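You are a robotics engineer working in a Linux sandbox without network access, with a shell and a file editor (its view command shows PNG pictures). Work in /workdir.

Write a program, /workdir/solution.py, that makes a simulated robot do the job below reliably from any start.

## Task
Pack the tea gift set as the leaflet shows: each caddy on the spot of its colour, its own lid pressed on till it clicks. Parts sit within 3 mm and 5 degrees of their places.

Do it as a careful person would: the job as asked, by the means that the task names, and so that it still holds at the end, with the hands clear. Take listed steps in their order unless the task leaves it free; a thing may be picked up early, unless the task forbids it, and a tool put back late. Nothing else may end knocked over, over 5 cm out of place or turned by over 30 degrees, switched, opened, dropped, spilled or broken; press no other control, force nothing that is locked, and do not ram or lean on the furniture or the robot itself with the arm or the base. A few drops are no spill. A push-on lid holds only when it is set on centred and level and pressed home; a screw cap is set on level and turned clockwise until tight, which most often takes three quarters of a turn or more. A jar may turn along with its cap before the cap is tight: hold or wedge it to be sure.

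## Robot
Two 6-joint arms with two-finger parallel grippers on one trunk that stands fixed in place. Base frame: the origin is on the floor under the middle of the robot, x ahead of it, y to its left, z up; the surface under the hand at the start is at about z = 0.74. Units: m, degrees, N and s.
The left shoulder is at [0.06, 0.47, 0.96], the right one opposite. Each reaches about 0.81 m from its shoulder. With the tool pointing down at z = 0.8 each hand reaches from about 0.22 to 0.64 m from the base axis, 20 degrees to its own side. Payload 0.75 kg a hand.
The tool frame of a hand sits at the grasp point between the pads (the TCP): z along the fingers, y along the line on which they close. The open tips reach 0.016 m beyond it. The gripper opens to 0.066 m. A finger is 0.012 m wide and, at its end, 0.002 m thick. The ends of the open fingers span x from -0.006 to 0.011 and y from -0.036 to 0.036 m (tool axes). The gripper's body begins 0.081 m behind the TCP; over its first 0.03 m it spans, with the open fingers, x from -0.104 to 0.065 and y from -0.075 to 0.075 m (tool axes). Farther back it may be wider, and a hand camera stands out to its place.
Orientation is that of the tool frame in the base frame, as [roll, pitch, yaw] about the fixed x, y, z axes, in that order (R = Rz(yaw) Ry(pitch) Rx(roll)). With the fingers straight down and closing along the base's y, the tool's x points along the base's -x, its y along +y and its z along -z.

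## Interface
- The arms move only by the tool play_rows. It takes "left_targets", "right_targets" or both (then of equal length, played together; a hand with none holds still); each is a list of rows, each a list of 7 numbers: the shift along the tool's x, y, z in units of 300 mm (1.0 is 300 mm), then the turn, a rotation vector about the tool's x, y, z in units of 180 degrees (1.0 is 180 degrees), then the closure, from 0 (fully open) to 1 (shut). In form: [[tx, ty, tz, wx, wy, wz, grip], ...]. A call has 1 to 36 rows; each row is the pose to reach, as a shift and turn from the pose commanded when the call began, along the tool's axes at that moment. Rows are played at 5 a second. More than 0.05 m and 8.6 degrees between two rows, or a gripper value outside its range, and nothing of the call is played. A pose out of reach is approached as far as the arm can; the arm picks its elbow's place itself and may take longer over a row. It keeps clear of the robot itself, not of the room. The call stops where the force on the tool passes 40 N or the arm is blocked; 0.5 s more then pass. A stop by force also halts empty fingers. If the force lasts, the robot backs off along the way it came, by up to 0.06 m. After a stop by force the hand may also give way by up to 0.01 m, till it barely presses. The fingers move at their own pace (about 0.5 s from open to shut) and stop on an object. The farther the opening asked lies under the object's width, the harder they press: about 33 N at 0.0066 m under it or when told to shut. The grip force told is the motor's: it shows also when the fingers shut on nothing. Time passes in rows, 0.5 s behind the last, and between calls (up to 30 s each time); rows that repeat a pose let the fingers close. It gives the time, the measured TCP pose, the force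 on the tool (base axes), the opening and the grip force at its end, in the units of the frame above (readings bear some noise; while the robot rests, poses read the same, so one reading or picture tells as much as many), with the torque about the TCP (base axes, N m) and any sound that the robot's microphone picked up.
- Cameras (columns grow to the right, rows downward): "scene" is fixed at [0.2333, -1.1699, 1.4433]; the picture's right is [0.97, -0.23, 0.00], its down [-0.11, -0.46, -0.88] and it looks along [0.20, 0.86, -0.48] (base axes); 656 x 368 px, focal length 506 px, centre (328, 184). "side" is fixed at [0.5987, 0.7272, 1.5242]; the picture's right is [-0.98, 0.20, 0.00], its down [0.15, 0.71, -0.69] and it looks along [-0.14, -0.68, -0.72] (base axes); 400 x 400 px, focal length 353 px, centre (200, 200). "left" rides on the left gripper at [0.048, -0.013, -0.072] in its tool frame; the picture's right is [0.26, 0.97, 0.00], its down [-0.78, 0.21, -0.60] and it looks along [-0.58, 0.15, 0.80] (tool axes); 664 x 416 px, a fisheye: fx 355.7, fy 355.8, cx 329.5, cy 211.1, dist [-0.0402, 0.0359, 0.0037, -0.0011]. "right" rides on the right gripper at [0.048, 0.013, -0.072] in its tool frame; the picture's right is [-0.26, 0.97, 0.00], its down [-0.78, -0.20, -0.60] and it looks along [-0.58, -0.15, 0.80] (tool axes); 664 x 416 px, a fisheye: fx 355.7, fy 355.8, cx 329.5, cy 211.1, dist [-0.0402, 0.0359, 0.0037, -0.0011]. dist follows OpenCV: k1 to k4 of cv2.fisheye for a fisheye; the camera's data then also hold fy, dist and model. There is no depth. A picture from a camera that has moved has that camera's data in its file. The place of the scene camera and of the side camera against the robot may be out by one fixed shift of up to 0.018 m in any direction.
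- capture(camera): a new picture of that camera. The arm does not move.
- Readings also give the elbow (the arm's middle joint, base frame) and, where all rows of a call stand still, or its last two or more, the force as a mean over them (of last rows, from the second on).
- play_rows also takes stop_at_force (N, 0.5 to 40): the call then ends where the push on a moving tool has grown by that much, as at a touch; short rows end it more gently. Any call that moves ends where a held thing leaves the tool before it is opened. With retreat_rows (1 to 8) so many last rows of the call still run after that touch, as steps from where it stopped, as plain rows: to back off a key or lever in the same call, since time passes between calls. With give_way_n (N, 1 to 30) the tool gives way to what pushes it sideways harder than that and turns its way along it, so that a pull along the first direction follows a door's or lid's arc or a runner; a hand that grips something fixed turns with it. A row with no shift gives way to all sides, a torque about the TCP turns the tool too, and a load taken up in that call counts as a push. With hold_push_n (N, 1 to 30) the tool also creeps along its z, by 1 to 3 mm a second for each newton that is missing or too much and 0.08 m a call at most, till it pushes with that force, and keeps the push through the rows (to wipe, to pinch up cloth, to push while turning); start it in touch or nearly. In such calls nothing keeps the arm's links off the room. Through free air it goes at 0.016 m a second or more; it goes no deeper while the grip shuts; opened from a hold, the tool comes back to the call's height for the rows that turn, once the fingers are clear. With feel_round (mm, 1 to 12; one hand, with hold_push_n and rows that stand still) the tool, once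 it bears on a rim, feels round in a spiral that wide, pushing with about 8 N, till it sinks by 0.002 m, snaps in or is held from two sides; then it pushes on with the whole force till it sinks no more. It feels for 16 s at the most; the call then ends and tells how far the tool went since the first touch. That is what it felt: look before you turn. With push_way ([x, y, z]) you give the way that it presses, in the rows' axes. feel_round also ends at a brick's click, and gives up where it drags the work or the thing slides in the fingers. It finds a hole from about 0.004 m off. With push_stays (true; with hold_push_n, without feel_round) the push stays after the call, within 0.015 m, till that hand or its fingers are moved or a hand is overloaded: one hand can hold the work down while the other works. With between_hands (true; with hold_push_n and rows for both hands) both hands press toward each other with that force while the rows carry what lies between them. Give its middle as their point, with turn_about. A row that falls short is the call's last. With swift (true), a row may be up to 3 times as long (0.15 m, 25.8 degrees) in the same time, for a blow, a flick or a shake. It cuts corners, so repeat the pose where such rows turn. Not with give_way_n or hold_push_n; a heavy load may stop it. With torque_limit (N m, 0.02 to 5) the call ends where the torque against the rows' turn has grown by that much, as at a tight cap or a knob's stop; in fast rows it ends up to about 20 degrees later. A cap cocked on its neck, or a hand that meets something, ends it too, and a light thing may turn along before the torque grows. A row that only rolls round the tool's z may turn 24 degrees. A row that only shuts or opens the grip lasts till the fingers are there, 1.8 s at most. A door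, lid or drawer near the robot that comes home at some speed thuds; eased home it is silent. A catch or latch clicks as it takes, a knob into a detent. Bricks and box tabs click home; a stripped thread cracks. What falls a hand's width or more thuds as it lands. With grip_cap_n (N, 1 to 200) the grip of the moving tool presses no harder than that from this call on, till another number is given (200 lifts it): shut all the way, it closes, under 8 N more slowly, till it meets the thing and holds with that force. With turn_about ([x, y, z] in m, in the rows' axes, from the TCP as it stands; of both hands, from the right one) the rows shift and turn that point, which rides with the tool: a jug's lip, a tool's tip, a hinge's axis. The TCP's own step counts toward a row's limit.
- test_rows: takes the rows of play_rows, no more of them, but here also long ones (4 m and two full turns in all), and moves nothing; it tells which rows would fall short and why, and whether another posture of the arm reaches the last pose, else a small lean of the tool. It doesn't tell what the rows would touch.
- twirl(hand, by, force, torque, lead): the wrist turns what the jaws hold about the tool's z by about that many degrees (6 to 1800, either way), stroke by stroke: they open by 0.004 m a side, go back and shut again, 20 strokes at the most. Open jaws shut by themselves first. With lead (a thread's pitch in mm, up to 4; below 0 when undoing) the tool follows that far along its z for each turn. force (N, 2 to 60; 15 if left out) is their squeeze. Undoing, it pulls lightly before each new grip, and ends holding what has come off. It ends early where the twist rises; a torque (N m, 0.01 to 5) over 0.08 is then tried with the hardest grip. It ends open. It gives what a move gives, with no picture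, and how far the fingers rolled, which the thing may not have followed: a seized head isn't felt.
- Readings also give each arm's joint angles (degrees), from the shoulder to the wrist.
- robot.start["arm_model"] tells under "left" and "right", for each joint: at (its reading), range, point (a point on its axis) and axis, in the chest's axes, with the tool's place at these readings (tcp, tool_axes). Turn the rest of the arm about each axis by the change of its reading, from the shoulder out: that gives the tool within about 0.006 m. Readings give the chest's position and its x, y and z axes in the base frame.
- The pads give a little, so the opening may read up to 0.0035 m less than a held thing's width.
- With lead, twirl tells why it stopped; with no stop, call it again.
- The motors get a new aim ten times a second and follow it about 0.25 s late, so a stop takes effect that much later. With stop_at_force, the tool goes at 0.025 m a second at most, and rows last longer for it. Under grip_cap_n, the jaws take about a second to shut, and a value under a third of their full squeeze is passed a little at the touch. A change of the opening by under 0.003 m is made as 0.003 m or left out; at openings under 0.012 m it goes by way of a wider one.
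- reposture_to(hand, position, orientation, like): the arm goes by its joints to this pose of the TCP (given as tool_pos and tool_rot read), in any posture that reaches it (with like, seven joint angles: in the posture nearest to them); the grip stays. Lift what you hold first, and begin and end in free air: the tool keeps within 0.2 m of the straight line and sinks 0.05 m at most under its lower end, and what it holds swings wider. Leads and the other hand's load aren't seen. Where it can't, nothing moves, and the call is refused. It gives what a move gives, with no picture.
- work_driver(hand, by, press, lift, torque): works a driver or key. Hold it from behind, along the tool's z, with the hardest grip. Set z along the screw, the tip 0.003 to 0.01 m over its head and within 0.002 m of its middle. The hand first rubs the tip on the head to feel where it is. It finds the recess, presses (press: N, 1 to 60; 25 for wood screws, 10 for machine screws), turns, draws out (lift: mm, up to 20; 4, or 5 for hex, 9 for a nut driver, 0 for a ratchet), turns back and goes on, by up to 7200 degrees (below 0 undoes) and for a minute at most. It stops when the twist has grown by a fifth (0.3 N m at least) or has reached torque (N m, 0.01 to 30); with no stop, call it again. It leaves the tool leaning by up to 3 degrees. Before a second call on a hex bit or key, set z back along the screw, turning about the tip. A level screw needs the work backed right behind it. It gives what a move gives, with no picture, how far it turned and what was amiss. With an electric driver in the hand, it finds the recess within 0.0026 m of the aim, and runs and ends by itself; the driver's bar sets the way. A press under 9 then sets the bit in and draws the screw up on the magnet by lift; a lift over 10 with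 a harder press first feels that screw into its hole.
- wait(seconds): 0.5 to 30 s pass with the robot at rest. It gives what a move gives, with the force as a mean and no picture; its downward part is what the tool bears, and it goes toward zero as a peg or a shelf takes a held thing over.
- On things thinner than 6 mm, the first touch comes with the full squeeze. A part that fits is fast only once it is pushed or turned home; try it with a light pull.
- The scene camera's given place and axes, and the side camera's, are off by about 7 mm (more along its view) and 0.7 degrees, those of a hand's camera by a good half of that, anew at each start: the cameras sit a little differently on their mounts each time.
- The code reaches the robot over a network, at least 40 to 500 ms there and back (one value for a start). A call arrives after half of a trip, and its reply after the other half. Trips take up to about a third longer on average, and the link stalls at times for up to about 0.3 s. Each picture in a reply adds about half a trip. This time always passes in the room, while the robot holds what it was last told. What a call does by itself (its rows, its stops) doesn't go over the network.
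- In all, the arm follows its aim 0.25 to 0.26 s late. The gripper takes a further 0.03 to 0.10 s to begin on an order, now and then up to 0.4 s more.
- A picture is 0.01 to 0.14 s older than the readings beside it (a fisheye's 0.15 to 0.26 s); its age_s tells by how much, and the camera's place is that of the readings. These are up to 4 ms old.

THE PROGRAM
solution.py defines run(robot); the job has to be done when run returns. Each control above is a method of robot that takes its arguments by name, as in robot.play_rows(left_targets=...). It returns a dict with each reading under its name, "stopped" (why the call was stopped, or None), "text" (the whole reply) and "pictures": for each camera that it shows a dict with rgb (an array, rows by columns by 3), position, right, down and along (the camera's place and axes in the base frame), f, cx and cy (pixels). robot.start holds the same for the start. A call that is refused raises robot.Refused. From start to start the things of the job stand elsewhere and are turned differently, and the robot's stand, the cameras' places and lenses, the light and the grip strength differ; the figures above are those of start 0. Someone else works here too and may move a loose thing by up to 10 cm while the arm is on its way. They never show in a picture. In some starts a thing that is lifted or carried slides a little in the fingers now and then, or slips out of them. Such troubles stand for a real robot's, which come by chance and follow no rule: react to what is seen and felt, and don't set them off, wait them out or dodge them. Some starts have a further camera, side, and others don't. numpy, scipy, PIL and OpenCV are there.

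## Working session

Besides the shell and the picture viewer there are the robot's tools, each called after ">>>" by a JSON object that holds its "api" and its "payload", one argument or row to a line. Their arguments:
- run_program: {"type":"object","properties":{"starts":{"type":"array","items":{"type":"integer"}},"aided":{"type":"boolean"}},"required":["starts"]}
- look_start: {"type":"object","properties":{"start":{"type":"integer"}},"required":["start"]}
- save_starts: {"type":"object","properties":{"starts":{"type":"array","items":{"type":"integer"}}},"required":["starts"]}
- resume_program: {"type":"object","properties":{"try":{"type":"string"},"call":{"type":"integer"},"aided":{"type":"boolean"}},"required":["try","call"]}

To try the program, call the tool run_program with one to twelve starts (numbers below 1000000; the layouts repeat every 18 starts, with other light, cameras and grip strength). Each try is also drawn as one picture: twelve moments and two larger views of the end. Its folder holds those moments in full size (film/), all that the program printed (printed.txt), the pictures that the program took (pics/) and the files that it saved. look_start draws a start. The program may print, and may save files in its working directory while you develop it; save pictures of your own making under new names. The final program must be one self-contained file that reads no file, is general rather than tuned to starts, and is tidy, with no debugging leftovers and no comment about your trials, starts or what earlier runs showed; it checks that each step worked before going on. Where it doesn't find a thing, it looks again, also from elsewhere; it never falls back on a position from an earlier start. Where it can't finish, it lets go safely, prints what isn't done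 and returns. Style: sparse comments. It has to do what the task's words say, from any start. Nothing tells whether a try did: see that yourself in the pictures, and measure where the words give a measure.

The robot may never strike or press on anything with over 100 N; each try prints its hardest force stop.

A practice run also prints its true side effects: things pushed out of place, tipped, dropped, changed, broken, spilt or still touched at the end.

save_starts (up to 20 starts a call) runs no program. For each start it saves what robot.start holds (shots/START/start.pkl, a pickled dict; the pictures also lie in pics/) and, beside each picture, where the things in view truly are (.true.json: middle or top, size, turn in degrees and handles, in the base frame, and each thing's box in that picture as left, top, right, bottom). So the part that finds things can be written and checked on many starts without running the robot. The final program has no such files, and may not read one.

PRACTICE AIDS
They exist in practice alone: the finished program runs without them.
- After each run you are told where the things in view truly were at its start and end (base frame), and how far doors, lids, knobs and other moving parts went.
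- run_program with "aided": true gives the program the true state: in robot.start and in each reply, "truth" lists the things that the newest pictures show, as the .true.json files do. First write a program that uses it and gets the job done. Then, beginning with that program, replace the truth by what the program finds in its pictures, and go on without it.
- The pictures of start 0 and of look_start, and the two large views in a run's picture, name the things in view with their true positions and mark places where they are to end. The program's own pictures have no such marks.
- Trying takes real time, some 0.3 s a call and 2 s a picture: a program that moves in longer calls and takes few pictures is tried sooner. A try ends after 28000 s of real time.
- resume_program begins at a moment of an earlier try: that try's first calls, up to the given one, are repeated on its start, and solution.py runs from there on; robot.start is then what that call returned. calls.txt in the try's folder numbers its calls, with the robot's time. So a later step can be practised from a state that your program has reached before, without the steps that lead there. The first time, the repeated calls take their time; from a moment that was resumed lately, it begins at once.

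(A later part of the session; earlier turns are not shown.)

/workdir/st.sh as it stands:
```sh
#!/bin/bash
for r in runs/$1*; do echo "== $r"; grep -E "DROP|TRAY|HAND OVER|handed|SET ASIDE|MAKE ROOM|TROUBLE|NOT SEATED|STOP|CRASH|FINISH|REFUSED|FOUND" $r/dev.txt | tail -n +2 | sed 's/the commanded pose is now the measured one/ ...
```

>>> {"api": "run_program", "payload": {
  "starts": [5040,5043,5047,5054,5056,5057,5041,5049,5055,5061,5046,5053]
}}

```text
start 5040: the program ran to its end; ended at 1142 s after 634 calls; force stops 0; side effects: none; picture: runs/035_start5040/film.png
truly, at the start (base frame, m): long divider middle [0.485, -0.22, 0.765], turned 0.0 degrees; short divider middle [0.33, -0.02, 0.765], turned -90.0 degrees; short divider middle [0.37, -0.02, 0.765], turned -90.0 degrees; short divider middle [0.41, -0.02, 0.765], turned -90.0 degrees; green tea caddy middle [0.518, 0.427, 0.778], turned -141.0 degrees; tea cup middle [0.639, 0.237, 0.773], turned 40.0 degrees; blue tea caddy middle [0.525, 0.28, 0.778], turned -90.0 degrees; tea cup middle [0.525, 0.195, 0.773], turned -90.0 degrees; orange tea caddy middle [0.619, 0.445, 0.775], turned 30.0 degrees; tea cup middle [0.431, 0.208, 0.773], turned 61.0 degrees; black tea caddy middle [0.423, 0.378, 0.778], turned -74.0 degrees; tea cup middle [0.31, 0.414, 0.773], turned 24.0 degrees; case cover middle [0.487, -0.41, 0.803], turned -1.0 degrees; green caddy lid middle [0.597, 0.329, 0.756], turned 73.0 degrees; blue caddy lid middle [0.325, 0.342, 0.756], turned -85.0 degrees; orange caddy lid middle [0.355, 0.186, 0.756], turned -81.0 degrees
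truly, at the end (base frame, m): long divider middle [0.54, -0.019, 0.773], turned 90.0 degrees; short divider middle [0.541, -0.085, 0.773], turned -180.0 degrees; short divider middle [0.54, 0.047, 0.773], turned 0.0 degrees; short divider middle [0.54, -0.019, 0.773], turned -180.0 degrees; green tea caddy middle [0.573, 0.08, 0.786], turned 174.0 degrees; tea cup middle [0.508, 0.08, 0.781], turned 10.0 degrees; blue tea caddy middle [0.573, 0.014, 0.786], turned -150.0 degrees; tea cup middle [0.508, 0.014, 0.781], turned -104.0 degrees; orange tea caddy middle [0.573, -0.051, 0.786], turned -44.0 degrees; tea cup middle [0.508, -0.052, 0.781], turned 17.0 degrees; black tea caddy middle [0.574, -0.117, 0.786], turned -118.0 degrees; tea cup middle [0.508, -0.118, 0.781], turned -110.0 degrees; case cover middle [0.541, -0.018, 0.811], turned 90.0 degrees; green caddy lid middle [0.573, 0.08, 0.812], turned 59.0 degrees; blue caddy lid middle [0.573, 0.014, 0.812], turned -176.0 degrees; orange caddy lid middle [0.573, -0.051, 0.812], turned 172.0 degrees

start 5043: the program ran to its end; ended at 1410 s after 649 calls; force stops 0; side effects: none; picture: runs/035_start5043/film.png
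truly, at the start (base frame, m): long divider middle [0.535, -0.22, 0.765], turned 0.0 degrees; short divider middle [0.38, -0.02, 0.765], turned -90.0 degrees; short divider middle [0.42, -0.02, 0.765], turned -90.0 degrees; short divider middle [0.46, -0.02, 0.765], turned -90.0 degrees; green tea caddy middle [0.692, 0.453, 0.773], turned -26.0 degrees; tea cup middle [0.764, 0.341, 0.763], turned -106.0 degrees; blue tea caddy middle [0.605, 0.447, 0.774], turned -66.0 degrees; tea cup middle [0.642, 0.176, 0.773], turned 141.0 degrees; orange tea caddy middle [0.491, 0.296, 0.778], turned 14.0 degrees; tea cup middle [0.36, 0.16, 0.773], turned -115.0 degrees; black tea caddy middle [0.574, 0.275, 0.778], turned -62.0 degrees; tea cup middle [0.377, 0.263, 0.773], turned 159.0 degrees; case cover middle [0.527, -0.434, 0.803], turned -74.0 degrees; green caddy lid middle [0.657, 0.262, 0.756], turned 3.0 degrees; blue caddy lid middle [0.442, 0.107, 0.756], turned -39.0 degrees; orange caddy lid middle [0.468, 0.399, 0.756], turned 165.0 degrees
truly, at the end (base frame, m): long divider middle [0.589, -0.02, 0.773], turned 90.0 degrees; short divider middle [0.589, -0.086, 0.773], turned 180.0 degrees; short divider middle [0.589, 0.046, 0.773], turned 0.0 degrees; short divider middle [0.589, -0.02, 0.773], turned 180.0 degrees; green tea caddy middle [0.624, 0.078, 0.786], turned -87.0 degrees; tea cup middle [0.557, -0.12, 0.781], turned 136.0 degrees; blue tea caddy middle [0.624, 0.013, 0.786], turned 160.0 degrees; tea cup middle [0.557, 0.013, 0.781], turned 126.0 degrees; orange tea caddy middle [0.623, -0.052, 0.786], turned -31.0 degrees; tea cup middle [0.557, -0.053, 0.781], turned -130.0 degrees; black tea caddy middle [0.622, -0.119, 0.786],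 turned -107.0 degrees; tea cup middle [0.557, 0.079, 0.781], turned 115.0 degrees; case cover middle [0.589, -0.021, 0.811], turned 90.0 degrees; green caddy lid middle [0.624, 0.078, 0.812], turned 4.0 degrees; blue caddy lid middle [0.624, 0.013, 0.812], turned -113.0 degrees; orange caddy lid middle [0.623, -0.052, 0.812], turned 106.0 degrees

start 5047: the program ran to its end; ended at 1126 s after 544 calls; force stops 0; side effects: none; picture: runs/035_start5047/film.png
truly, at the start (base frame, m): long divider middle [0.535, -0.32, 0.765], turned 0.0 degrees; short divider middle [0.38, -0.12, 0.765], turned -90.0 degrees; short divider middle [0.42, -0.12, 0.765], turned -90.0 degrees; short divider middle [0.46, -0.12, 0.765], turned -90.0 degrees; green tea caddy middle [0.655, 0.18, 0.778], turned -90.0 degrees; tea cup middle [0.667, 0.08, 0.773], turned 178.0 degrees; blue tea caddy middle [0.647, 0.344, 0.775], turned -85.0 degrees; tea cup middle [0.575, 0.095, 0.773], turned -90.0 degrees; orange tea caddy middle [0.469, 0.016, 0.778], turned 156.0 degrees; tea cup middle [0.443, 0.108, 0.773], turned -90.0 degrees; black tea caddy middle [0.357, 0.191, 0.778], turned 90.0 degrees; tea cup middle [0.366, 0.086, 0.773], turned -36.0 degrees; case cover middle [0.587, -0.532, 0.803], turned 113.0 degrees; green caddy lid middle [0.692, 0.262, 0.756], turned -159.0 degrees; blue caddy lid middle [0.546, 0.235, 0.756], turned 57.0 degrees; orange caddy lid middle [0.471, 0.254, 0.756], turned 7.0 degrees
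truly, at the end (base frame, m): long divider middle [0.589, -0.12, 0.773], turned 90.0 degrees; short divider middle [0.589, -0.186, 0.773], turned 180.0 degrees; short divider middle [0.588, -0.12, 0.773], turned 180.0 degrees; short divider middle [0.588, -0.055, 0.773], turned 180.0 degrees; green tea caddy middle [0.622, -0.021, 0.786], turned -150.0 degrees; tea cup middle [0.556, -0.087, 0.781], turned 179.0 degrees; blue tea caddy middle [0.622, -0.087, 0.786], turned -161.0 degrees; tea cup middle [0.557, -0.022, 0.781], turned -104.0 degrees; orange tea caddy middle [0.622, -0.153, 0.786], turned 156.0 degrees; tea cup middle [0.556, -0.152, 0.781], turned -105.0 degrees; black tea caddy middle [0.622, -0.219, 0.786], turned 75.0 degrees; tea cup middle [0.556, -0.219, 0.781], turned -51.0 degrees; case cover middle [0.588, -0.121, 0.811], turned -90.0 degrees; green caddy lid middle [0.622, -0.021, 0.812], turned 157.0 degrees; blue caddy lid middle [0.622, -0.087, 0.812], turned 27.0 degrees; orange caddy lid middle [0.622, -0.153, 0.812], turned -38.0 degrees

start 5054: the program ran to its end; ended at 1061 s after 547 calls; force stops 0; side effects: none; picture: runs/035_start5054/film.png
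truly, at the start (base frame, m): long divider middle [0.485, -0.22, 0.765], turned 0.0 degrees; short divider middle [0.33, -0.02, 0.765], turned -90.0 degrees; short divider middle [0.37, -0.02, 0.765], turned -90.0 degrees; short divider middle [0.41, -0.02, 0.765], turned -90.0 degrees; green tea caddy middle [0.641, 0.274, 0.778], turned -20.0 degrees; tea cup middle [0.53, 0.45, 0.764], turned 21.0 degrees; blue tea caddy middle [0.452, 0.21, 0.778], turned 71.0 degrees; tea cup middle [0.551, 0.18, 0.773], turned 14.0 degrees; orange tea caddy middle [0.417, 0.451, 0.774], turned 65.0 degrees; tea cup middle [0.362, 0.308, 0.773], turned 159.0 degrees; black tea caddy middle [0.368, 0.16, 0.778], turned 21.0 degrees; tea cup middle [0.454, 0.297, 0.773], turned 86.0 degrees; case cover middle [0.541, -0.379, 0.803], turned -165.0 degrees; green caddy lid middle [0.657, 0.418, 0.754], turned -88.0 degrees; blue caddy lid middle [0.538, 0.25, 0.756], turned 1.0 degrees; orange caddy lid middle [0.445, 0.365, 0.756], turned 90.0 degrees
truly, at the end (base frame, m): long divider middle [0.539, -0.02, 0.773], turned 90.0 degrees; short divider middle [0.539, -0.087, 0.773], turned 180.0 degrees; short divider middle [0.539, 0.046, 0.773], turned 0.0 degrees; short divider middle [0.54, -0.02, 0.773], turned 180.0 degrees; green tea caddy middle [0.574, 0.079, 0.786], turned -49.0 degrees; tea cup middle [0.507, -0.119, 0.781], turned -40.0 degrees; blue tea caddy middle [0.573, 0.012, 0.786], turned 160.0 degrees; tea cup middle [0.506, 0.013, 0.781], turned -2.0 degrees; orange tea caddy middle [0.573, -0.053, 0.786], turned -9.0 degrees; tea cup middle [0.507, 0.078, 0.781], turned 145.0 degrees; black tea caddy middle [0.573, -0.12, 0.786], turned 6.0 degrees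; tea cup middle [0.506, -0.053, 0.781], turned 161.0 degrees; case cover middle [0.539, -0.021, 0.811], turned -90.0 degrees; green caddy lid middle [0.574, 0.079, 0.812], turned -134.0 degrees; blue caddy lid middle [0.573, 0.012, 0.812], turned 76.0 degrees; orange caddy lid middle [0.573, -0.053, 0.812], turned 119.0 degrees

start 5056: the program ran to its end; ended at 1137 s after 595 calls; force stops 0; side effects: none; picture: runs/035_start5056/film.png
truly, at the start (base frame, m): long divider middle [0.535, -0.22, 0.765], turned 0.0 degrees; short divider middle [0.38, -0.02, 0.765], turned -90.0 degrees; short divider middle [0.42, -0.02, 0.765], turned -90.0 degrees; short divider middle [0.46, -0.02, 0.765], turned -90.0 degrees; green tea caddy middle [0.688, 0.271, 0.778], turned -74.0 degrees; tea cup middle [0.575, 0.317, 0.773], turned -65.0 degrees; blue tea caddy middle [0.554, 0.446, 0.774], turned -139.0 degrees; tea cup middle [0.693, 0.166, 0.773], turned 19.0 degrees; orange tea caddy middle [0.486, 0.205, 0.778], turned -95.0 degrees; tea cup middle [0.407, 0.123, 0.773], turned 32.0 degrees; black tea caddy middle [0.641, 0.448, 0.774], turned 34.0 degrees; tea cup middle [0.399, 0.243, 0.773], turned -140.0 degrees; case cover middle [0.538, -0.4, 0.803], turned 172.0 degrees; green caddy lid middle [0.655, 0.365, 0.756], turned 90.0 degrees; blue caddy lid middle [0.383, 0.435, 0.755], turned 96.0 degrees; orange caddy lid middle [0.493, 0.335, 0.756], turned 128.0 degrees
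truly, at the end (base frame, m): long divider middle [0.59, -0.021, 0.773], turned 90.0 degrees; short divider middle [0.59, -0.086, 0.773], turned -180.0 degrees; short divider middle [0.59, 0.045, 0.773], turned 0.0 degrees; short divider middle [0.589, -0.021, 0.773], turned -180.0 degrees; green tea caddy middle [0.624, 0.079, 0.786], turned -105.0 degrees; tea cup middle [0.558, -0.119, 0.781], turned -109.0 degrees; blue tea caddy middle [0.622, 0.013, 0.786], turned 73.0 degrees; tea cup middle [0.558, -0.053, 0.781], turned -10.0 degrees; orange tea caddy middle [0.623, -0.053, 0.786], turned -121.0 degrees; tea cup middle [0.557, 0.013, 0.781], turned 2.0 degrees; black tea caddy middle [0.622, -0.119, 0.786], turned -40.0 degrees; tea cup middle [0.557, 0.077, 0.781], turned -124.0 degrees; case cover middle [0.589, -0.021, 0.811], turned -90.0 degrees; green caddy lid middle [0.624, 0.079, 0.812], turned 105.0 degrees; blue caddy lid middle [0.622, 0.013, 0.812], turned -23.0 degrees; orange caddy lid middle [0.623, -0.053, 0.812], turned 71.0 degrees

start 5057: the program ran to its end; ended at 1199 s after 577 calls; force stops 0; side effects: none; picture: runs/035_start5057/film.png
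truly, at the start (base frame, m): long divider middle [0.535, -0.17, 0.765], turned 0.0 degrees; short divider middle [0.38, 0.03, 0.765], turned -90.0 degrees; short divider middle [0.42, 0.03, 0.765], turned -90.0 degrees; short divider middle [0.46, 0.03, 0.765], turned -90.0 degrees; green tea caddy middle [0.535, 0.245, 0.778], turned -109.0 degrees; tea cup middle [0.669, 0.286, 0.773], turned -15.0 degrees; blue tea caddy middle [0.575, 0.33, 0.778], turned -90.0 degrees; tea cup middle [0.368, 0.166, 0.773], turned 103.0 degrees; orange tea caddy middle [0.483, 0.323, 0.778], turned -162.0 degrees; tea cup middle [0.471, 0.532, 0.764], turned 179.0 degrees; black tea caddy middle [0.363, 0.356, 0.778], turned 161.0 degrees; tea cup middle [0.415, 0.245, 0.773], turned -90.0 degrees; case cover middle [0.507, -0.379, 0.803], turned -136.0 degrees; green caddy lid middle [0.594, 0.423, 0.756], turned 71.0 degrees; blue caddy lid middle [0.695, 0.487, 0.753], turned -35.0 degrees; orange caddy lid middle [0.506, 0.405, 0.756], turned 58.0 degrees
truly, at the end (base frame, m): long divider middle [0.589, 0.03, 0.773], turned 90.0 degrees; short divider middle [0.589, 0.096, 0.773], turned 0.0 degrees; short divider middle [0.589, -0.036, 0.773], turned 180.0 degrees; short divider middle [0.59, 0.03, 0.773], turned 0.0 degrees; green tea caddy middle [0.623, 0.129, 0.786], turned -110.0 degrees; tea cup middle [0.556, -0.069, 0.781], turned -60.0 degrees; blue tea caddy middle [0.623, 0.063, 0.786], turned -29.0 degrees; tea cup middle [0.557, -0.003, 0.781], turned -167.0 degrees; orange tea caddy middle [0.622, -0.003, 0.786], turned 93.0 degrees; tea cup middle [0.557, 0.128, 0.781], turned -31.0 degrees; black tea caddy middle [0.622, -0.069, 0.786], turned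 10.0 degrees; tea cup middle [0.557, 0.063, 0.781], turned -76.0 degrees; case cover middle [0.589, 0.029, 0.811], turned -90.0 degrees; green caddy lid middle [0.623, 0.129, 0.812], turned 70.0 degrees; blue caddy lid middle [0.623, 0.063, 0.812], turned -96.0 degrees; orange caddy lid middle [0.622, -0.003, 0.812], turned -62.0 degrees

start 5041: the program ran to its end; ended at 1049 s after 513 calls; force stops 0; side effects: none; picture: runs/035_start5041/film.png
truly, at the start (base frame, m): long divider middle [0.485, -0.27, 0.765], turned 0.0 degrees; short divider middle [0.33, -0.07, 0.765], turned -90.0 degrees; short divider middle [0.37, -0.07, 0.765], turned -90.0 degrees; short divider middle [0.41, -0.07, 0.765], turned -90.0 degrees; green tea caddy middle [0.445, 0.267, 0.778], turned 146.0 degrees; tea cup middle [0.603, 0.164, 0.773], turned 12.0 degrees; blue tea caddy middle [0.679, 0.299, 0.775], turned -165.0 degrees; tea cup middle [0.399, 0.438, 0.763], turned -15.0 degrees; orange tea caddy middle [0.441, 0.151, 0.778], turned -26.0 degrees; tea cup middle [0.381, 0.043, 0.773], turned 75.0 degrees; black tea caddy middle [0.321, 0.222, 0.778], turned -15.0 degrees; tea cup middle [0.345, -0.186, 0.773], turned 54.0 degrees; case cover middle [0.518, -0.457, 0.803], turned 172.0 degrees; green caddy lid middle [0.534, 0.313, 0.756], turned -122.0 degrees; blue caddy lid middle [0.466, 0.4, 0.752], turned -1.0 degrees; orange caddy lid middle [0.579, 0.395, 0.753], turned 111.0 degrees
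truly, at the end (base frame, m): long divider middle [0.538, -0.071, 0.773], turned 90.0 degrees; short divider middle [0.538, -0.137, 0.773], turned 180.0 degrees; short divider middle [0.538, -0.071, 0.773], turned 180.0 degrees; short divider middle [0.538, -0.005, 0.773], turned 180.0 degrees; green tea caddy middle [0.571, 0.028, 0.786], turned 87.0 degrees; tea cup middle [0.506, 0.028, 0.781], turned -2.0 degrees; blue tea caddy middle [0.57, -0.037, 0.786], turned 166.0 degrees; tea cup middle [0.506, -0.169, 0.781], turned 164.0 degrees; orange tea caddy middle [0.572, -0.103, 0.786], turned -25.0 degrees; tea cup middle [0.506, -0.037, 0.781], turned 60.0 degrees; black tea caddy middle [0.572, -0.169, 0.786], turned -14.0 degrees; tea cup middle [0.506, -0.103, 0.781], turned 54.0 degrees; case cover middle [0.539, -0.071, 0.811], turned -90.0 degrees; green caddy lid middle [0.571, 0.028, 0.812], turned 179.0 degrees; blue caddy lid middle [0.57, -0.037, 0.812], turned -134.0 degrees; orange caddy lid middle [0.572, -0.103, 0.812], turned -10.0 degrees

start 5049: the program ran to its end; ended at 1231 s after 579 calls; force stops 0; side effects: none; picture: runs/035_start5049/film.png
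truly, at the start (base frame, m): long divider middle [0.485, -0.22, 0.765], turned 0.0 degrees; short divider middle [0.33, -0.02, 0.765], turned -90.0 degrees; short divider middle [0.37, -0.02, 0.765], turned -90.0 degrees; short divider middle [0.41, -0.02, 0.765], turned -90.0 degrees; green tea caddy middle [0.593, 0.291, 0.778], turned 87.0 degrees; tea cup middle [0.631, 0.169, 0.773], turned -163.0 degrees; blue tea caddy middle [0.516, 0.316, 0.778], turned -173.0 degrees; tea cup middle [0.553, 0.482, 0.763], turned 3.0 degrees; orange tea caddy middle [0.366, 0.12, 0.778], turned 5.0 degrees; tea cup middle [0.507, 0.175, 0.773], turned 66.0 degrees; black tea caddy middle [0.399, 0.428, 0.778], turned 6.0 degrees; tea cup middle [0.448, 0.356, 0.773], turned 93.0 degrees; case cover middle [0.524, -0.356, 0.803], turned -20.0 degrees; green caddy lid middle [0.647, 0.381, 0.756], turned -159.0 degrees; blue caddy lid middle [0.352, 0.289, 0.756], turned 25.0 degrees; orange caddy lid middle [0.471, 0.439, 0.754], turned -164.0 degrees
truly, at the end (base frame, m): long divider middle [0.539, -0.021, 0.773], turned 90.0 degrees; short divider middle [0.539, -0.086, 0.773], turned 180.0 degrees; short divider middle [0.539, 0.046, 0.773], turned 0.0 degrees; short divider middle [0.539, -0.021, 0.773], turned 180.0 degrees; green tea caddy middle [0.573, 0.079, 0.786], turned 57.0 degrees; tea cup middle [0.507, -0.053, 0.781], turned -179.0 degrees; blue tea caddy middle [0.573, 0.012, 0.786], turned -99.0 degrees; tea cup middle [0.506, -0.12, 0.781], turned -92.0 degrees; orange tea caddy middle [0.572, -0.053, 0.786], turned -10.0 degrees; tea cup middle [0.506, 0.013, 0.781], turned 59.0 degrees; black tea caddy middle [0.573, -0.119, 0.786], turned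 -53.0 degrees; tea cup middle [0.506, 0.079, 0.781], turned 61.0 degrees; case cover middle [0.52, -0.361, 0.803], turned -21.0 degrees; green caddy lid middle [0.573, 0.079, 0.812], turned 156.0 degrees; blue caddy lid middle [0.573, 0.012, 0.812], turned 85.0 degrees; orange caddy lid middle [0.572, -0.053, 0.812], turned 76.0 degrees
Stopped: the right hand has no free way. Not packed: cover.
The hands may not be clear: the right hand has no free way

start 5055: the program ran to its end; ended at 1041 s after 542 calls; force stops 0; side effects: none; picture: runs/035_start5055/film.png
truly, at the start (base frame, m): long divider middle [0.485, -0.22, 0.765], turned 0.0 degrees; short divider middle [0.33, -0.02, 0.765], turned -90.0 degrees; short divider middle [0.37, -0.02, 0.765], turned -90.0 degrees; short divider middle [0.41, -0.02, 0.765], turned -90.0 degrees; green tea caddy middle [0.626, 0.309, 0.778], turned 163.0 degrees; tea cup middle [0.605, 0.195, 0.773], turned -90.0 degrees; blue tea caddy middle [0.45, 0.285, 0.778], turned -173.0 degrees; tea cup middle [0.6, 0.475, 0.764], turned -10.0 degrees; orange tea caddy middle [0.309, 0.127, 0.778], turned 97.0 degrees; tea cup middle [0.445, 0.195, 0.773], turned -90.0 degrees; black tea caddy middle [0.351, 0.301, 0.778], turned -6.0 degrees; tea cup middle [0.365, 0.195, 0.773], turned -90.0 degrees; case cover middle [0.584, -0.363, 0.803], turned 176.0 degrees; green caddy lid middle [0.624, 0.392, 0.756], turned -88.0 degrees; blue caddy lid middle [0.525, 0.365, 0.756], turned 90.0 degrees; orange caddy lid middle [0.524, 0.219, 0.756], turned -157.0 degrees
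truly, at the end (base frame, m): long divider middle [0.538, -0.02, 0.773], turned 90.0 degrees; short divider middle [0.538, -0.086, 0.773], turned 180.0 degrees; short divider middle [0.538, 0.046, 0.773], turned 0.0 degrees; short divider middle [0.538, -0.021, 0.773], turned 180.0 degrees; green tea caddy middle [0.572, 0.078, 0.786], turned 133.0 degrees; tea cup middle [0.506, -0.053, 0.781], turned -105.0 degrees; blue tea caddy middle [0.572, 0.012, 0.786], turned -95.0 degrees; tea cup middle [0.505, -0.119, 0.781], turned -138.0 degrees; orange tea caddy middle [0.573, -0.053, 0.786], turned 67.0 degrees; tea cup middle [0.506, 0.013, 0.781], turned -75.0 degrees; black tea caddy middle [0.571, -0.118, 0.786], turned -36.0 degrees; tea cup middle [0.506, 0.079, 0.781], turned -90.0 degrees; case cover middle [0.538, -0.021, 0.811], turned -90.0 degrees; green caddy lid middle [0.572, 0.078, 0.812], turned -119.0 degrees; blue caddy lid middle [0.572, 0.012, 0.812], turned 150.0 degrees; orange caddy lid middle [0.573, -0.053, 0.812], turned -83.0 degrees

start 5061: the program ran to its end; ended at 1338 s after 661 calls; force stops 0; side effects: none; picture: runs/035_start5061/film.png
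truly, at the start (base frame, m): long divider middle [0.535, -0.22, 0.765], turned 0.0 degrees; short divider middle [0.38, -0.02, 0.765], turned -90.0 degrees; short divider middle [0.42, -0.02, 0.765], turned -90.0 degrees; short divider middle [0.46, -0.02, 0.765], turned -90.0 degrees; green tea caddy middle [0.692, 0.453, 0.773], turned -26.0 degrees; tea cup middle [0.764, 0.34, 0.763], turned -106.0 degrees; blue tea caddy middle [0.605, 0.446, 0.774], turned -66.0 degrees; tea cup middle [0.642, 0.176, 0.773], turned 141.0 degrees; orange tea caddy middle [0.491, 0.296, 0.778], turned 14.0 degrees; tea cup middle [0.36, 0.16, 0.773], turned -115.0 degrees; black tea caddy middle [0.574, 0.275, 0.778], turned -62.0 degrees; tea cup middle [0.377, 0.263, 0.773], turned 159.0 degrees; case cover middle [0.527, -0.434, 0.803], turned -74.0 degrees; green caddy lid middle [0.657, 0.262, 0.756], turned 3.0 degrees; blue caddy lid middle [0.442, 0.107, 0.756], turned -39.0 degrees; orange caddy lid middle [0.468, 0.399, 0.756], turned 165.0 degrees
truly, at the end (base frame, m): long divider middle [0.589, -0.02, 0.773], turned 90.0 degrees; short divider middle [0.589, -0.086, 0.773], turned 180.0 degrees; short divider middle [0.589, 0.046, 0.773], turned 0.0 degrees; short divider middle [0.59, -0.02, 0.773], turned 180.0 degrees; green tea caddy middle [0.623, 0.08, 0.786], turned -87.0 degrees; tea cup middle [0.557, -0.119, 0.781], turned 142.0 degrees; blue tea caddy middle [0.622, 0.013, 0.786], turned 158.0 degrees; tea cup middle [0.557, 0.013, 0.781], turned 126.0 degrees; orange tea caddy middle [0.623, -0.054, 0.786], turned -31.0 degrees; tea cup middle [0.557, -0.054, 0.781], turned -131.0 degrees; black tea caddy middle [0.622, -0.119, 0.786], turned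 -107.0 degrees; tea cup middle [0.557, 0.078, 0.781], turned 116.0 degrees; case cover middle [0.589, -0.02, 0.811], turned 90.0 degrees; green caddy lid middle [0.623, 0.08, 0.812], turned 3.0 degrees; blue caddy lid middle [0.622, 0.013, 0.812], turned -128.0 degrees; orange caddy lid middle [0.623, -0.054, 0.812], turned 101.0 degrees

start 5046: the program ran to its end; ended at 2264 s after 847 calls; force stops 1, the hardest at 55 N; side effects: none; picture: runs/035_start5046/film.png
truly, at the start (base frame, m): long divider middle [0.485, -0.32, 0.765], turned 0.0 degrees; short divider middle [0.33, -0.12, 0.765], turned -90.0 degrees; short divider middle [0.37, -0.12, 0.765], turned -90.0 degrees; short divider middle [0.41, -0.12, 0.765], turned -90.0 degrees; green tea caddy middle [0.531, 0.121, 0.778], turned 15.0 degrees; tea cup middle [0.634, 0.095, 0.773], turned 38.0 degrees; blue tea caddy middle [0.528, 0.345, 0.775], turned 176.0 degrees; tea cup middle [0.618, 0.35, 0.765], turned -116.0 degrees; orange tea caddy middle [0.405, -0.011, 0.778], turned -6.0 degrees; tea cup middle [0.445, 0.095, 0.773], turned -90.0 degrees; black tea caddy middle [0.335, 0.124, 0.778], turned 39.0 degrees; tea cup middle [0.333, 0.051, 0.773], turned -4.0 degrees; case cover middle [0.45, -0.524, 0.803], turned 33.0 degrees; green caddy lid middle [0.661, 0.19, 0.756], turned 169.0 degrees; blue caddy lid middle [0.349, 0.214, 0.756], turned 155.0 degrees; orange caddy lid middle [0.49, 0.198, 0.756], turned 160.0 degrees
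truly, at the end (base frame, m): long divider middle [0.54, -0.12, 0.773], turned 90.0 degrees; short divider middle [0.539, -0.187, 0.773], turned -180.0 degrees; short divider middle [0.539, -0.12, 0.773], turned -180.0 degrees; short divider middle [0.539, -0.054, 0.773], turned 180.0 degrees; green tea caddy middle [0.572, -0.021, 0.786], turned 75.0 degrees; tea cup middle [0.513, -0.159, 0.78], turned -175.0 degrees; blue tea caddy middle [0.573, -0.086, 0.786], turned 101.0 degrees; tea cup middle [0.507, -0.219, 0.781], turned 83.0 degrees; orange tea caddy middle [0.573, -0.152, 0.786], turned -6.0 degrees; tea cup middle [0.507, -0.021, 0.781], turned -90.0 degrees; black tea caddy middle [0.573, -0.219, 0.786], turned 24.0 degrees; tea cup middle [0.506, -0.087, 0.781], turned -19.0 degrees; case cover middle [0.45, -0.524, 0.803], turned 33.0 degrees; green caddy lid middle [0.572, -0.021, 0.812], turned 124.0 degrees; blue caddy lid middle [0.573, -0.086, 0.812], turned 137.0 degrees; orange caddy lid middle [0.573, -0.152, 0.812], turned 124.0 degrees
Stopped: there is no way to pack the cup. Not packed: cup, cover.

start 5053: the program ran to its end; ended at 1203 s after 586 calls; force stops 0; side effects: none; picture: runs/035_start5053/film.png
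truly, at the start (base frame, m): long divider middle [0.485, -0.22, 0.765], turned 0.0 degrees; short divider middle [0.33, -0.02, 0.765], turned -90.0 degrees; short divider middle [0.37, -0.02, 0.765], turned -90.0 degrees; short divider middle [0.41, -0.02, 0.765], turned -90.0 degrees; green tea caddy middle [0.56, 0.265, 0.778], turned 151.0 degrees; tea cup middle [0.658, 0.287, 0.773], turned 82.0 degrees; blue tea caddy middle [0.324, 0.376, 0.778], turned -159.0 degrees; tea cup middle [0.489, 0.19, 0.773], turned -92.0 degrees; orange tea caddy middle [0.413, 0.428, 0.778], turned 84.0 degrees; tea cup middle [0.41, 0.117, 0.773], turned -18.0 degrees; black tea caddy middle [0.336, 0.275, 0.778], turned -15.0 degrees; tea cup middle [0.346, 0.199, 0.773], turned -29.0 degrees; case cover middle [0.466, -0.427, 0.803], turned -59.0 degrees; green caddy lid middle [0.641, 0.181, 0.756], turned 68.0 degrees; blue caddy lid middle [0.53, 0.41, 0.756], turned -104.0 degrees; orange caddy lid middle [0.62, 0.449, 0.752], turned -151.0 degrees
truly, at the end (base frame, m): long divider middle [0.539, -0.02, 0.773], turned 90.0 degrees; short divider middle [0.539, -0.086, 0.773], turned 180.0 degrees; short divider middle [0.539, 0.046, 0.773], turned 0.0 degrees; short divider middle [0.539, -0.02, 0.773], turned -180.0 degrees; green tea caddy middle [0.573, 0.079, 0.786], turned 121.0 degrees; tea cup middle [0.507, -0.119, 0.781], turned 37.0 degrees; blue tea caddy middle [0.572, 0.013, 0.786], turned 94.0 degrees; tea cup middle [0.507, -0.053, 0.781], turned -137.0 degrees; orange tea caddy middle [0.573, -0.053, 0.786], turned -41.0 degrees; tea cup middle [0.506, 0.013, 0.781], turned -18.0 degrees; black tea caddy middle [0.572, -0.119, 0.786], turned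 -59.0 degrees; tea cup middle [0.506, 0.079, 0.781], turned -29.0 degrees; case cover middle [0.538, -0.02, 0.811], turned 90.0 degrees; green caddy lid middle [0.573, 0.079, 0.812], turned 68.0 degrees; blue caddy lid middle [0.572, 0.013, 0.812], turned 121.0 degrees; orange caddy lid middle [0.573, -0.053, 0.812], turned 90.0 degrees
```

```bash
cd /workdir; ./st.sh 035 150 9 | grep -v "FINISH\|truth" | head -70; tail -40 runs/035_start5049/dev.txt | cut -c1-200
```

```text
== runs/035_start5040
[67 171s] TROUBLE the long divider doesn't go in
[159 363s] TRAY (57, 93) [-0.4  0.3 -0.  -0.  -0.  -0.3]
== runs/035_start5041
== runs/035_start5043
[95 252s] TROUBLE the short divider doesn't go in
[562 1188s] TROUBLE the cup needs another grip
== runs/035_start5046
[64 192s] TROUBLE the long divider doesn't go in
[374 876s] TROUBLE something has moved
[382 894s] FOUND [('orange l', 396, 83, 0)] missing [] 4s
[514 1224s] STOP row 12 (right hand): the held thing left the tool; 
[514 1224s] TROUBLE the right arm was stopped on its way
[522 1240s] FOUND [('cup', 520, -157, 87)] missing [] 3s
[584 1409s] STOP row 5 (right hand): the force on the tool passed its limit at 55 N (the readings are from after the stop); 
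[584 1409s] TROUBLE the descent was stopped
[586 1412s] TROUBLE the cup can't be set down in this grip
== runs/035_start5047
== runs/035_start5049
[434 906s] STOP row 9 (left hand): the held thing left the tool; 
[434 906s] TROUBLE the left arm was stopped on its way
[442 918s] FOUND [('cup', 513, 168, 0)] missing [] 2s
[527 1106s] STOP row 5 (right hand): the held thing left the tool; 
[527 1106s] TROUBLE the lift was stopped
[535 1120s] FOUND [('cup', 414, -113, 0)] missing [] 2s
[575 1224s] STOP row 6 (right hand): the held thing left the tool; 
[575 1224s] TROUBLE the right arm was stopped on its way
[579 1231s] FOUND [('cover', 523, -362, 0)] missing [] 1s
== runs/035_start5053
[65 171s] TROUBLE the long divider doesn't go in
[193 438s] STOP row 5 (left hand): the held thing left the tool; 
[193 438s] TROUBLE the lift was stopped
[203 452s] FOUND [('orange c', 406, 483, 90)] missing [] 3s
[540 1098s] STOP row 5 (right hand): the held thing left the tool; 
[540 1098s] TROUBLE the lift was stopped
[548 1112s] FOUND [('cover', 466, -429, 0)] missing [] 1s
== runs/035_start5054
== runs/035_start5055
[140 325s] TROUBLE the short divider doesn't go in
== runs/035_start5056
== runs/035_start5057
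[55 146s] TROUBLE the long divider can't be set down in this grip
[97 239s] TROUBLE the long divider doesn't go in
== runs/035_start5061
[337 704s] TROUBLE something has moved
[346 726s] FOUND [('orange l', 433, 148, 0)] missing [] 4s
[537 1134s]  vantage left tray True [479.  17. 868.]
[540 1148s]  vantage right tray True [448. -46. 931.]
[541 1148s] AUDIT [('long di', 0.5, '46/56'), ('short d', 0.5, '25/29'), ('short d', 0.7, '26/37'), ('short d', 0.8, '17/22'), ('green c', 0.4, '10/13'), ('blue ca', 0.9, '35/41'), ('orange ', 1.0, '3
[541 1148s] PICK cup right lean 20 x -0 cost 0.3  open 65 tilt 0 final at [ 414. -113.  772.] q [ 46.  31. 100.  -3.  30.   1.]
[543 1152s]  watch 132/140 moved [ 0.3 -0.3 -0.   0.  -0.  -0. ] 
[545 1155s]  watch 147/158 moved [ 0.1 -0.2  0.  -0.  -0.   0. ] 
[546 1158s]   settle 1 [0.4 1.3] [-0.2  0.1  0.2]
[547 1160s]   jaws 41 -> 47.3 32.2 [ 0.8 -0.1  0.   0.1 -0.2  0.2]
[549 1162s]  hold 129/145 moved [-0.  -0.1  0.   0.2 -0.2 -0.1] w 47.3 
[551 1168s]  hold 110/139 moved [ 0.  -0.1 -0.1  0.1  0.  -0. ] w 47.3 
[552 1172s]   settle 1 [1.4 0.8] [-0.2 -0.  -0.1]
[553 1172s]  hold 117/144 moved [ 0.1  0.  -0.1 -0.   0.1  0. ] w 47.3 
[554 1174s]   settle 1 [0.1 1.2] [0.1 0.2 0.1]
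[555 1175s]   jaws 65 -> 65.3 0.0 [ 0.3 -1.  -0.7 -0.  -0.  -0. ]
[558 1178s]  released 132/145 off [-0.2 -0.4 -0.  -0.   0.   0. ] 
[558 1178s] SITS cup [ 0.4 -0.   0. ] 132/145 
[560 1190s]  vantage left tray True [456.  37. 942.]
[563 1203s]  vantage right tray True [500. -66. 885.]
[565 1207s]  vantage right black caddy True [ 560. -152.  880.]
[566 1207s] SITS black caddy [1.4 0.2 0.1] 39/54 
[566 1207s] AUDIT [('long di', 0.5, '23/36'), ('short d', 0.5, '16/31'), ('short d', 0.7, '1/4'), ('short d', 0.8, '2/3'), ('green c', 0.4, '0/0'), ('blue ca', 0.6, '0/0'), ('orange ', 0.7, '21/25'), 
[566 1207s] PICK cover right lean 31 x -2 cost 0.7  open 28 tilt 0 final at [ 527. -358.  802.] q [ 27.  27.  97. -41.  53.  66.]
[568 1214s]  watch 180/182 moved [ 0.1  0.1  0.  -0.  -0.  -0.1] 
[570 1216s]  watch 138/140 moved [ 0.1 -0.   0.  -0.  -0.   0. ] 
[571 1218s]   settle 1 [ 1.  -0.1] [ 0.1 -0.2 -0.1]
[572 1219s]   jaws 4 -> 11.5 23.6 [-0.2 -0.3 -0.6  0.   0.2  0. ]
[574 1221s]  hold 92/105 moved [-0.6 -0.2 -0.   0.  -0.1 -0.2] w 11.5 
[575 1224s] STOP play_rows stopped in row 6 (right hand): the held thing left the tool; the commanded pose is now the measured one
[575 1224s] TEXT stopped in row 6 (right hand): the held thing left the tool; the commanded pose is now the measured one
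[575 1224s] TROUBLE the right arm was stopped on its way
[579 1231s] FOUND [('cover', 523, -362, 0)] missing [] 1s
[579 1231s] TROUBLE the right hand has no free way
[579 1231s] TROUBLE the right hand has no free way
[579 1231s] TROUBLE the right hand has no free way
[579 1231s] TROUBLE the right hand has no free way
[579 1231s] TROUBLE the right hand has no free way
[579 1231s] TROUBLE the right hand has no free way
[579 1231s] TROUBLE the right hand has no free way
[579 1231s] FINISH MB 612 unfilled ['cover'] failures 10 lag [[[-0.1, -0.2, -0.1, -0.1, -0.1, -0.1], [0.0, 0.1, 0.0, 0.1, 0.0, 0.1]], [[-0.1, -0.1, -0.1, -0.1, -0.1, -0.1], [-0.1, 0.0, 0.0, -0.0, -0.0
[579 1231s] TROUBLE the right hand has no free way
```

```bash
cd /workdir; grep -n "PICK cup" runs/035_start5046/dev.txt | cut -c1-170; awk -F'[][ ]' '$2>=420' runs/035_start5046/dev.txt | cut -c1-180 | head -90
```

```text
262:[446 1055s] PICK cup left lean 28 x -2 cost 0.4  open 65 tilt 0 final at [449.  97. 773.] q [-45.  34.  97.  -0.  21.   6.]
275:[467 1106s] PICK cup right lean 10 x 2 cost 0.1  open 65 tilt 0 final at [337.  52. 772.] q [63. 53. 56. -4. 63.  1.]
288:[486 1150s] PICK cup left lean 35 x -3 cost 1.9  open 65 tilt 0 relay [414. -14. 749.] at [638.  98. 773.] q [-34.  59.  51.   5.  36.  -3.]
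300:[504 1194s] PICK cup right lean 10 x 2 cost 0.1  open 65 tilt 0 final at [416. -13. 772.] q [54. 50. 62. -5. 60.  6.]
313:[528 1272s] PICK cup left lean 10 x 2 cost 2.3  open 65 tilt 5 relay [414. -14. 749.] at [621. 353. 766.] q [-12.  48.  67.  -1.  54.  -7.]
325:[546 1317s] PICK cup right lean 0 x 4 cost 0.7  open 65 tilt 0 final at [415. -13. 772.] q [53. 59. 44. -3. 79. 65.]
368:[776 2026s] PICK cup right lean 10 x 2 cost 0.2  open 65 tilt 0 final at [ 499. -629.  764.] q [-16.  32.  98. -13.  45.  48.]
[420 998s]  hold 47/47 moved [ 0.  -0.   0.   0.3 -0.1 -0.1] w 47.1 
[421 1001s]   settle 1 [1.  0.8] [-0.2 -0.1  0.1]
[422 1001s]  hold 47/50 moved [-0.1 -0.   0.1  0.2  0.3 -0. ] w 46.7 
[423 1004s]   settle 1 [ 1.1 -0.8] [-0.1  0.2  0. ]
[424 1005s]   jaws 65 -> 64.7 0.0 [ 0.   0.  -0.2  0.  -0.   0. ]
[426 1008s]  released 57/57 off [-0.5  1.1 -0.   0.   0.  -0. ] 
[426 1008s] PICK black lid right lean 10 x 2 cost 0.1  open 64 tilt 0 final at [414. -13. 756.] q [54. 53. 62. -5. 57.  7.]
[429 1022s]  watch 61/61 moved [ 0.1 -0.4  0.   0.   0.   0. ] 
[431 1026s]  watch 63/64 moved [-0.1 -0.1 -0.1 -0.   0.  -0. ] 
[432 1028s]   settle 1 [ 1.  -0.1] [ 0.1 -0.2 -0.1]
[433 1030s]   jaws 40 -> 46.7 30.8 [ 0.7  0.1  0.   0.1 -0.1 -0. ]
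[435 1033s]  hold 53/53 moved [-0.5  0.  -0.1 -0.2 -0.1  0. ] w 46.7 
[437 1040s]  hold 44/48 moved [ 0.1 -0.  -0.3 -0.   0.3  0. ] w 46.7 
[439 1044s]   settle 2 [0.8 0.4] [0. 0. 0.]
[440 1044s]  hold 40/45 moved [ 0.  -0.  -0.  -0.2  0.1  0. ] w 46.7 
[441 1048s] TEXT heard: snap
[441 1048s]   press 12 [ 0.1 -0.5 -0.1  0.2  0.3 -0.2] F [-2.48, -1.72, 16.15] q [27. 47. 63. -2. 61. -7.]
[442 1050s]   rest [-0.1  0.3  0.2  0.   0.   0. ]
[443 1051s]   jaws 65 -> 64.6 0.1 [ 0.9  0.1  0.1  0.1 -0.2  0.1]
[446 1055s]  released 38/53 off [ 0.4  0.1  0.1  0.   0.  -0. ] 
[446 1055s] SITS black caddy [0.5 0.1 0. ] 38/53 
[446 1055s] PICK cup left lean 28 x -2 cost 0.4  open 65 tilt 0 final at [449.  97. 773.] q [-45.  34.  97.  -0.  21.   6.]
[449 1067s]  watch 150/156 moved [-0.   0.1  0.   0.  -0.  -0. ] 
[451 1070s]  watch 143/161 moved [-0.1  0.1  0.1  0.  -0.   0. ] 
[453 1076s]   settle 2 [0.5 0.5] [-0.2 -0.   0.1]
[454 1078s]   jaws 41 -> 47.1 30.5 [ 0.1 -0.1  0.1  0.1 -0.1 -0.2]
[456 1080s]  hold 127/153 moved [-0.  -0.1 -0.4  0.   0.1 -0. ] w 47.1 
[458 1090s]  hold 141/153 moved [-4.4  0.  -5.3 -0.  -1.4  0. ] w 46.4 
[459 1094s]   settle 1 [0.4 1. ] [-0.3 -0.1  0. ]
[460 1094s]  hold 119/151 moved [-0.1 -0.   0.1  0.  -0.1 -0. ] w 46.4 
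[463 1101s]   settle 3 [0.4 0.3] [-0.2 -0.   0. ]
[464 1102s]   jaws 64 -> 64.4 0.0 [ 0.3 -0.4  0.2 -0.2 -0.1 -0.1]
[467 1106s]  released 137/161 off [ 0.2  0.3 -0.   0.  -0.  -0. ] 
[467 1106s] SITS cup [ 0.4 -0.   0. ] 137/161 
[467 1106s] PICK cup right lean 10 x 2 cost 0.1  open 65 tilt 0 final at [337.  52. 772.] q [63. 53. 56. -4. 63.  1.]
[470 1121s]  watch 106/117 moved [ 0.4 -0.1 -0.   0.   0.  -0. ] 
[472 1124s]  watch 134/139 moved [-0.2  0.  -0.   0.   0.  -0. ] 
[473 1126s]   settle 1 [ 0.7 -1. ] [-0.1  0.1  0.1]
[474 1128s]   jaws 41 -> 48.4 30.9 [-0.2  0.4  0.   0.1  0.   0. ]
[476 1130s]  hold 107/132 moved [ 0.1  0.1  0.1 -0.1 -0.1  0. ] w 48.4 
[478 1137s]  hold 108/131 moved [-0.  -0.  -0.1 -0.  -0.   0. ] w 48.4 
[479 1140s]   settle 1 [ 0.5 -0.4] [-0.  -0.1  0.1]
[480 1140s]  hold 108/132 moved [ 0.1  0.  -0.  -0.1  0.1  0. ] w 48.4 
[482 1145s]   settle 2 [0.2 0.9] [ 0.1  0.1 -0.1]
[483 1146s]   jaws 66 -> 66.0 0.2 [ 0.1 -0.1 -0.  -0.1 -0.1  0.1]
[486 1150s]  released 97/114 off [-0.3  0.4 -0.  -0.   0.   0. ] 
[486 1150s] SITS cup [ 0.4 -0.   0. ] 97/114 
[486 1150s] PICK cup left lean 35 x -3 cost 1.9  open 65 tilt 0 relay [414. -14. 749.] at [638.  98. 773.] q [-34.  59.  51.   5.  36.  -3.]
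[489 1164s]  watch 152/170 moved [-0.1  0.   0.   0.  -0.  -0. ] 
[491 1167s]  watch 152/176 moved [-0.   0.1  0.   0.  -0.  -0. ] 
[493 1172s]   settle 2 [ 1.3 -1. ] [ 0.  -0.2  0.1]
[494 1174s]   jaws 41 -> 47.9 30.7 [ 0.5 -0.4 -0.1 -0.3 -0.4 -0.1]
[496 1176s]  hold 123/146 moved [-0.9 -0.7 -0.1  0.8 -0.1 -0.6] w 47.8 
[498 1183s]  hold 100/143 moved [-0.  -0.1  0.1  0.1 -0.  -0. ] w 47.8 
[499 1187s]   settle 1 [ 1.6 -0.5] [ 0.1  0.2 -0.1]
[500 1187s]  hold 117/146 moved [-0. -0.  0.  0.  0. -0.] w 47.8 
[501 1190s]   settle 1 [1.6 0.3] [-0.1  0.1  0.3]
[502 1192s]   jaws 66 -> 65.8 0.0 [-0.2 -0.9  0.2 -0.3 -0.1 -0.2]
[504 1194s]  released 164/171 off [1.7 0.6 0.  0.  0.  0. ] 
[504 1194s] PICK cup right lean 10 x 2 cost 0.1  open 65 tilt 0 final at [416. -13. 772.] q [54. 50. 62. -5. 60.  6.]
[507 1208s]  watch 108/117 moved [ 0.  -0.1 -0.   0.  -0.  -0. ] 
[509 1212s]  watch 128/138 moved [-0.  -0.1 -0.   0.  -0.  -0. ] 
[510 1215s]   settle 1 [ 0.2 -0.5] [ 0.1 -0.1 -0. ]
[511 1217s]   jaws 41 -> 47.9 30.5 [ 0.3  0.4  0.2  0.1 -0.1  0.1]
[513 1219s]  hold 111/131 moved [-0.6 -0.1 -0.1  0.1 -0.5 -0. ] w 47.9 
[514 1224s] STOP play_rows stopped in row 12 (right hand): the held thing left the tool; the commanded pose is now the measured one
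[514 1224s] TEXT stopped in row 12 (right hand): the held thing left the tool; the commanded pose is now the measured one
[514 1224s] TROUBLE the right arm was stopped on its way
[522 1240s] FOUND [('cup', 520, -157, 87)] missing [] 3s
[524 1257s]  vantage left tray True [439. -53. 881.]
[527 1272s]  vantage right tray True [ 470. -108.  902.]
[528 1272s] AUDIT [('long di', 0.5, '50/71'), ('short d', 0.1, '15/19'), ('short d', 0.9, '23/25'), ('short d', 0.8, '26/27'), ('green c', 0.7, '11/16'), ('blue ca', 1.2, '20/20'),
[528 1272s] PICK cup left lean 10 x 2 cost 2.3  open 65 tilt 5 relay [414. -14. 749.] at [621. 353. 766.] q [-12.  48.  67.  -1.  54.  -7.]
[531 1286s]  watch 101/119 moved [-0.3 -0.2 -0.1  0.   0.  -0. ] 
[533 1288s]  watch 129/142 moved [-0.2  0.1 -0.   0.1  0.   0. ] 
[534 1291s]   settle 1 [0.8 0.6] [ 0.1 -0.1 -0.1]
[535 1293s]   jaws 41 -> 48.5 30.7 [ 0.6  0.9 -0.5 -0.1  0.   0.2]
[537 1295s]  hold 110/138 moved [ 0.4  1.2  0.3 -1.5 -0.   0.3] w 48.5 
[539 1304s]  hold 125/134 moved [ 0.1  0.3  0.  -0.4  0.2  0.1] w 48.5 
[541 1310s]   settle 2 [ 1.  -0.5] [ 0.1  0.  -0. ]
[542 1310s]  hold 130/137 moved [-0.   0.1  0.  -0.2 -0.   0. ] w 48.5 
[543 1313s]   settle 1 [0.4 0.4] [-0.1 -0.2  0. ]
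[544 1315s]   jaws 66 -> 66.0 0.0 [ 0.  -0.1 -0.2 -0.1  0.1 -0. ]
[546 1317s]  released 120/120 off [ 0.5  0.5 -0.  -0.   0.   0. ] 
[546 1317s] PICK cup right lean 0 x 4 cost 0.7  open 65 tilt 0 final at [415. -13. 772.] q [53. 59. 44. -3. 79. 65.]
[549 1333s]  watch 102/112 moved [-0.  0. -0. -0. -0. -0.] 
[551 1337s]  watch 109/113 moved [ 0.  -0.1 -0.  -0.   0.  -0. ] 
[552 1340s]   settle 1 [ 0.9 -0.5] [-0.2  0.2  0.1]
[553 1342s]   jaws 41 -> 48.1 30.8 [-0.3 -0.4  0.5 -0.2  0.   0. ]
[555 1344s]  hold 102/108 moved [ 0.5  0.2 -1.2 -0.4  0.2  0. ] w 48.1 
```

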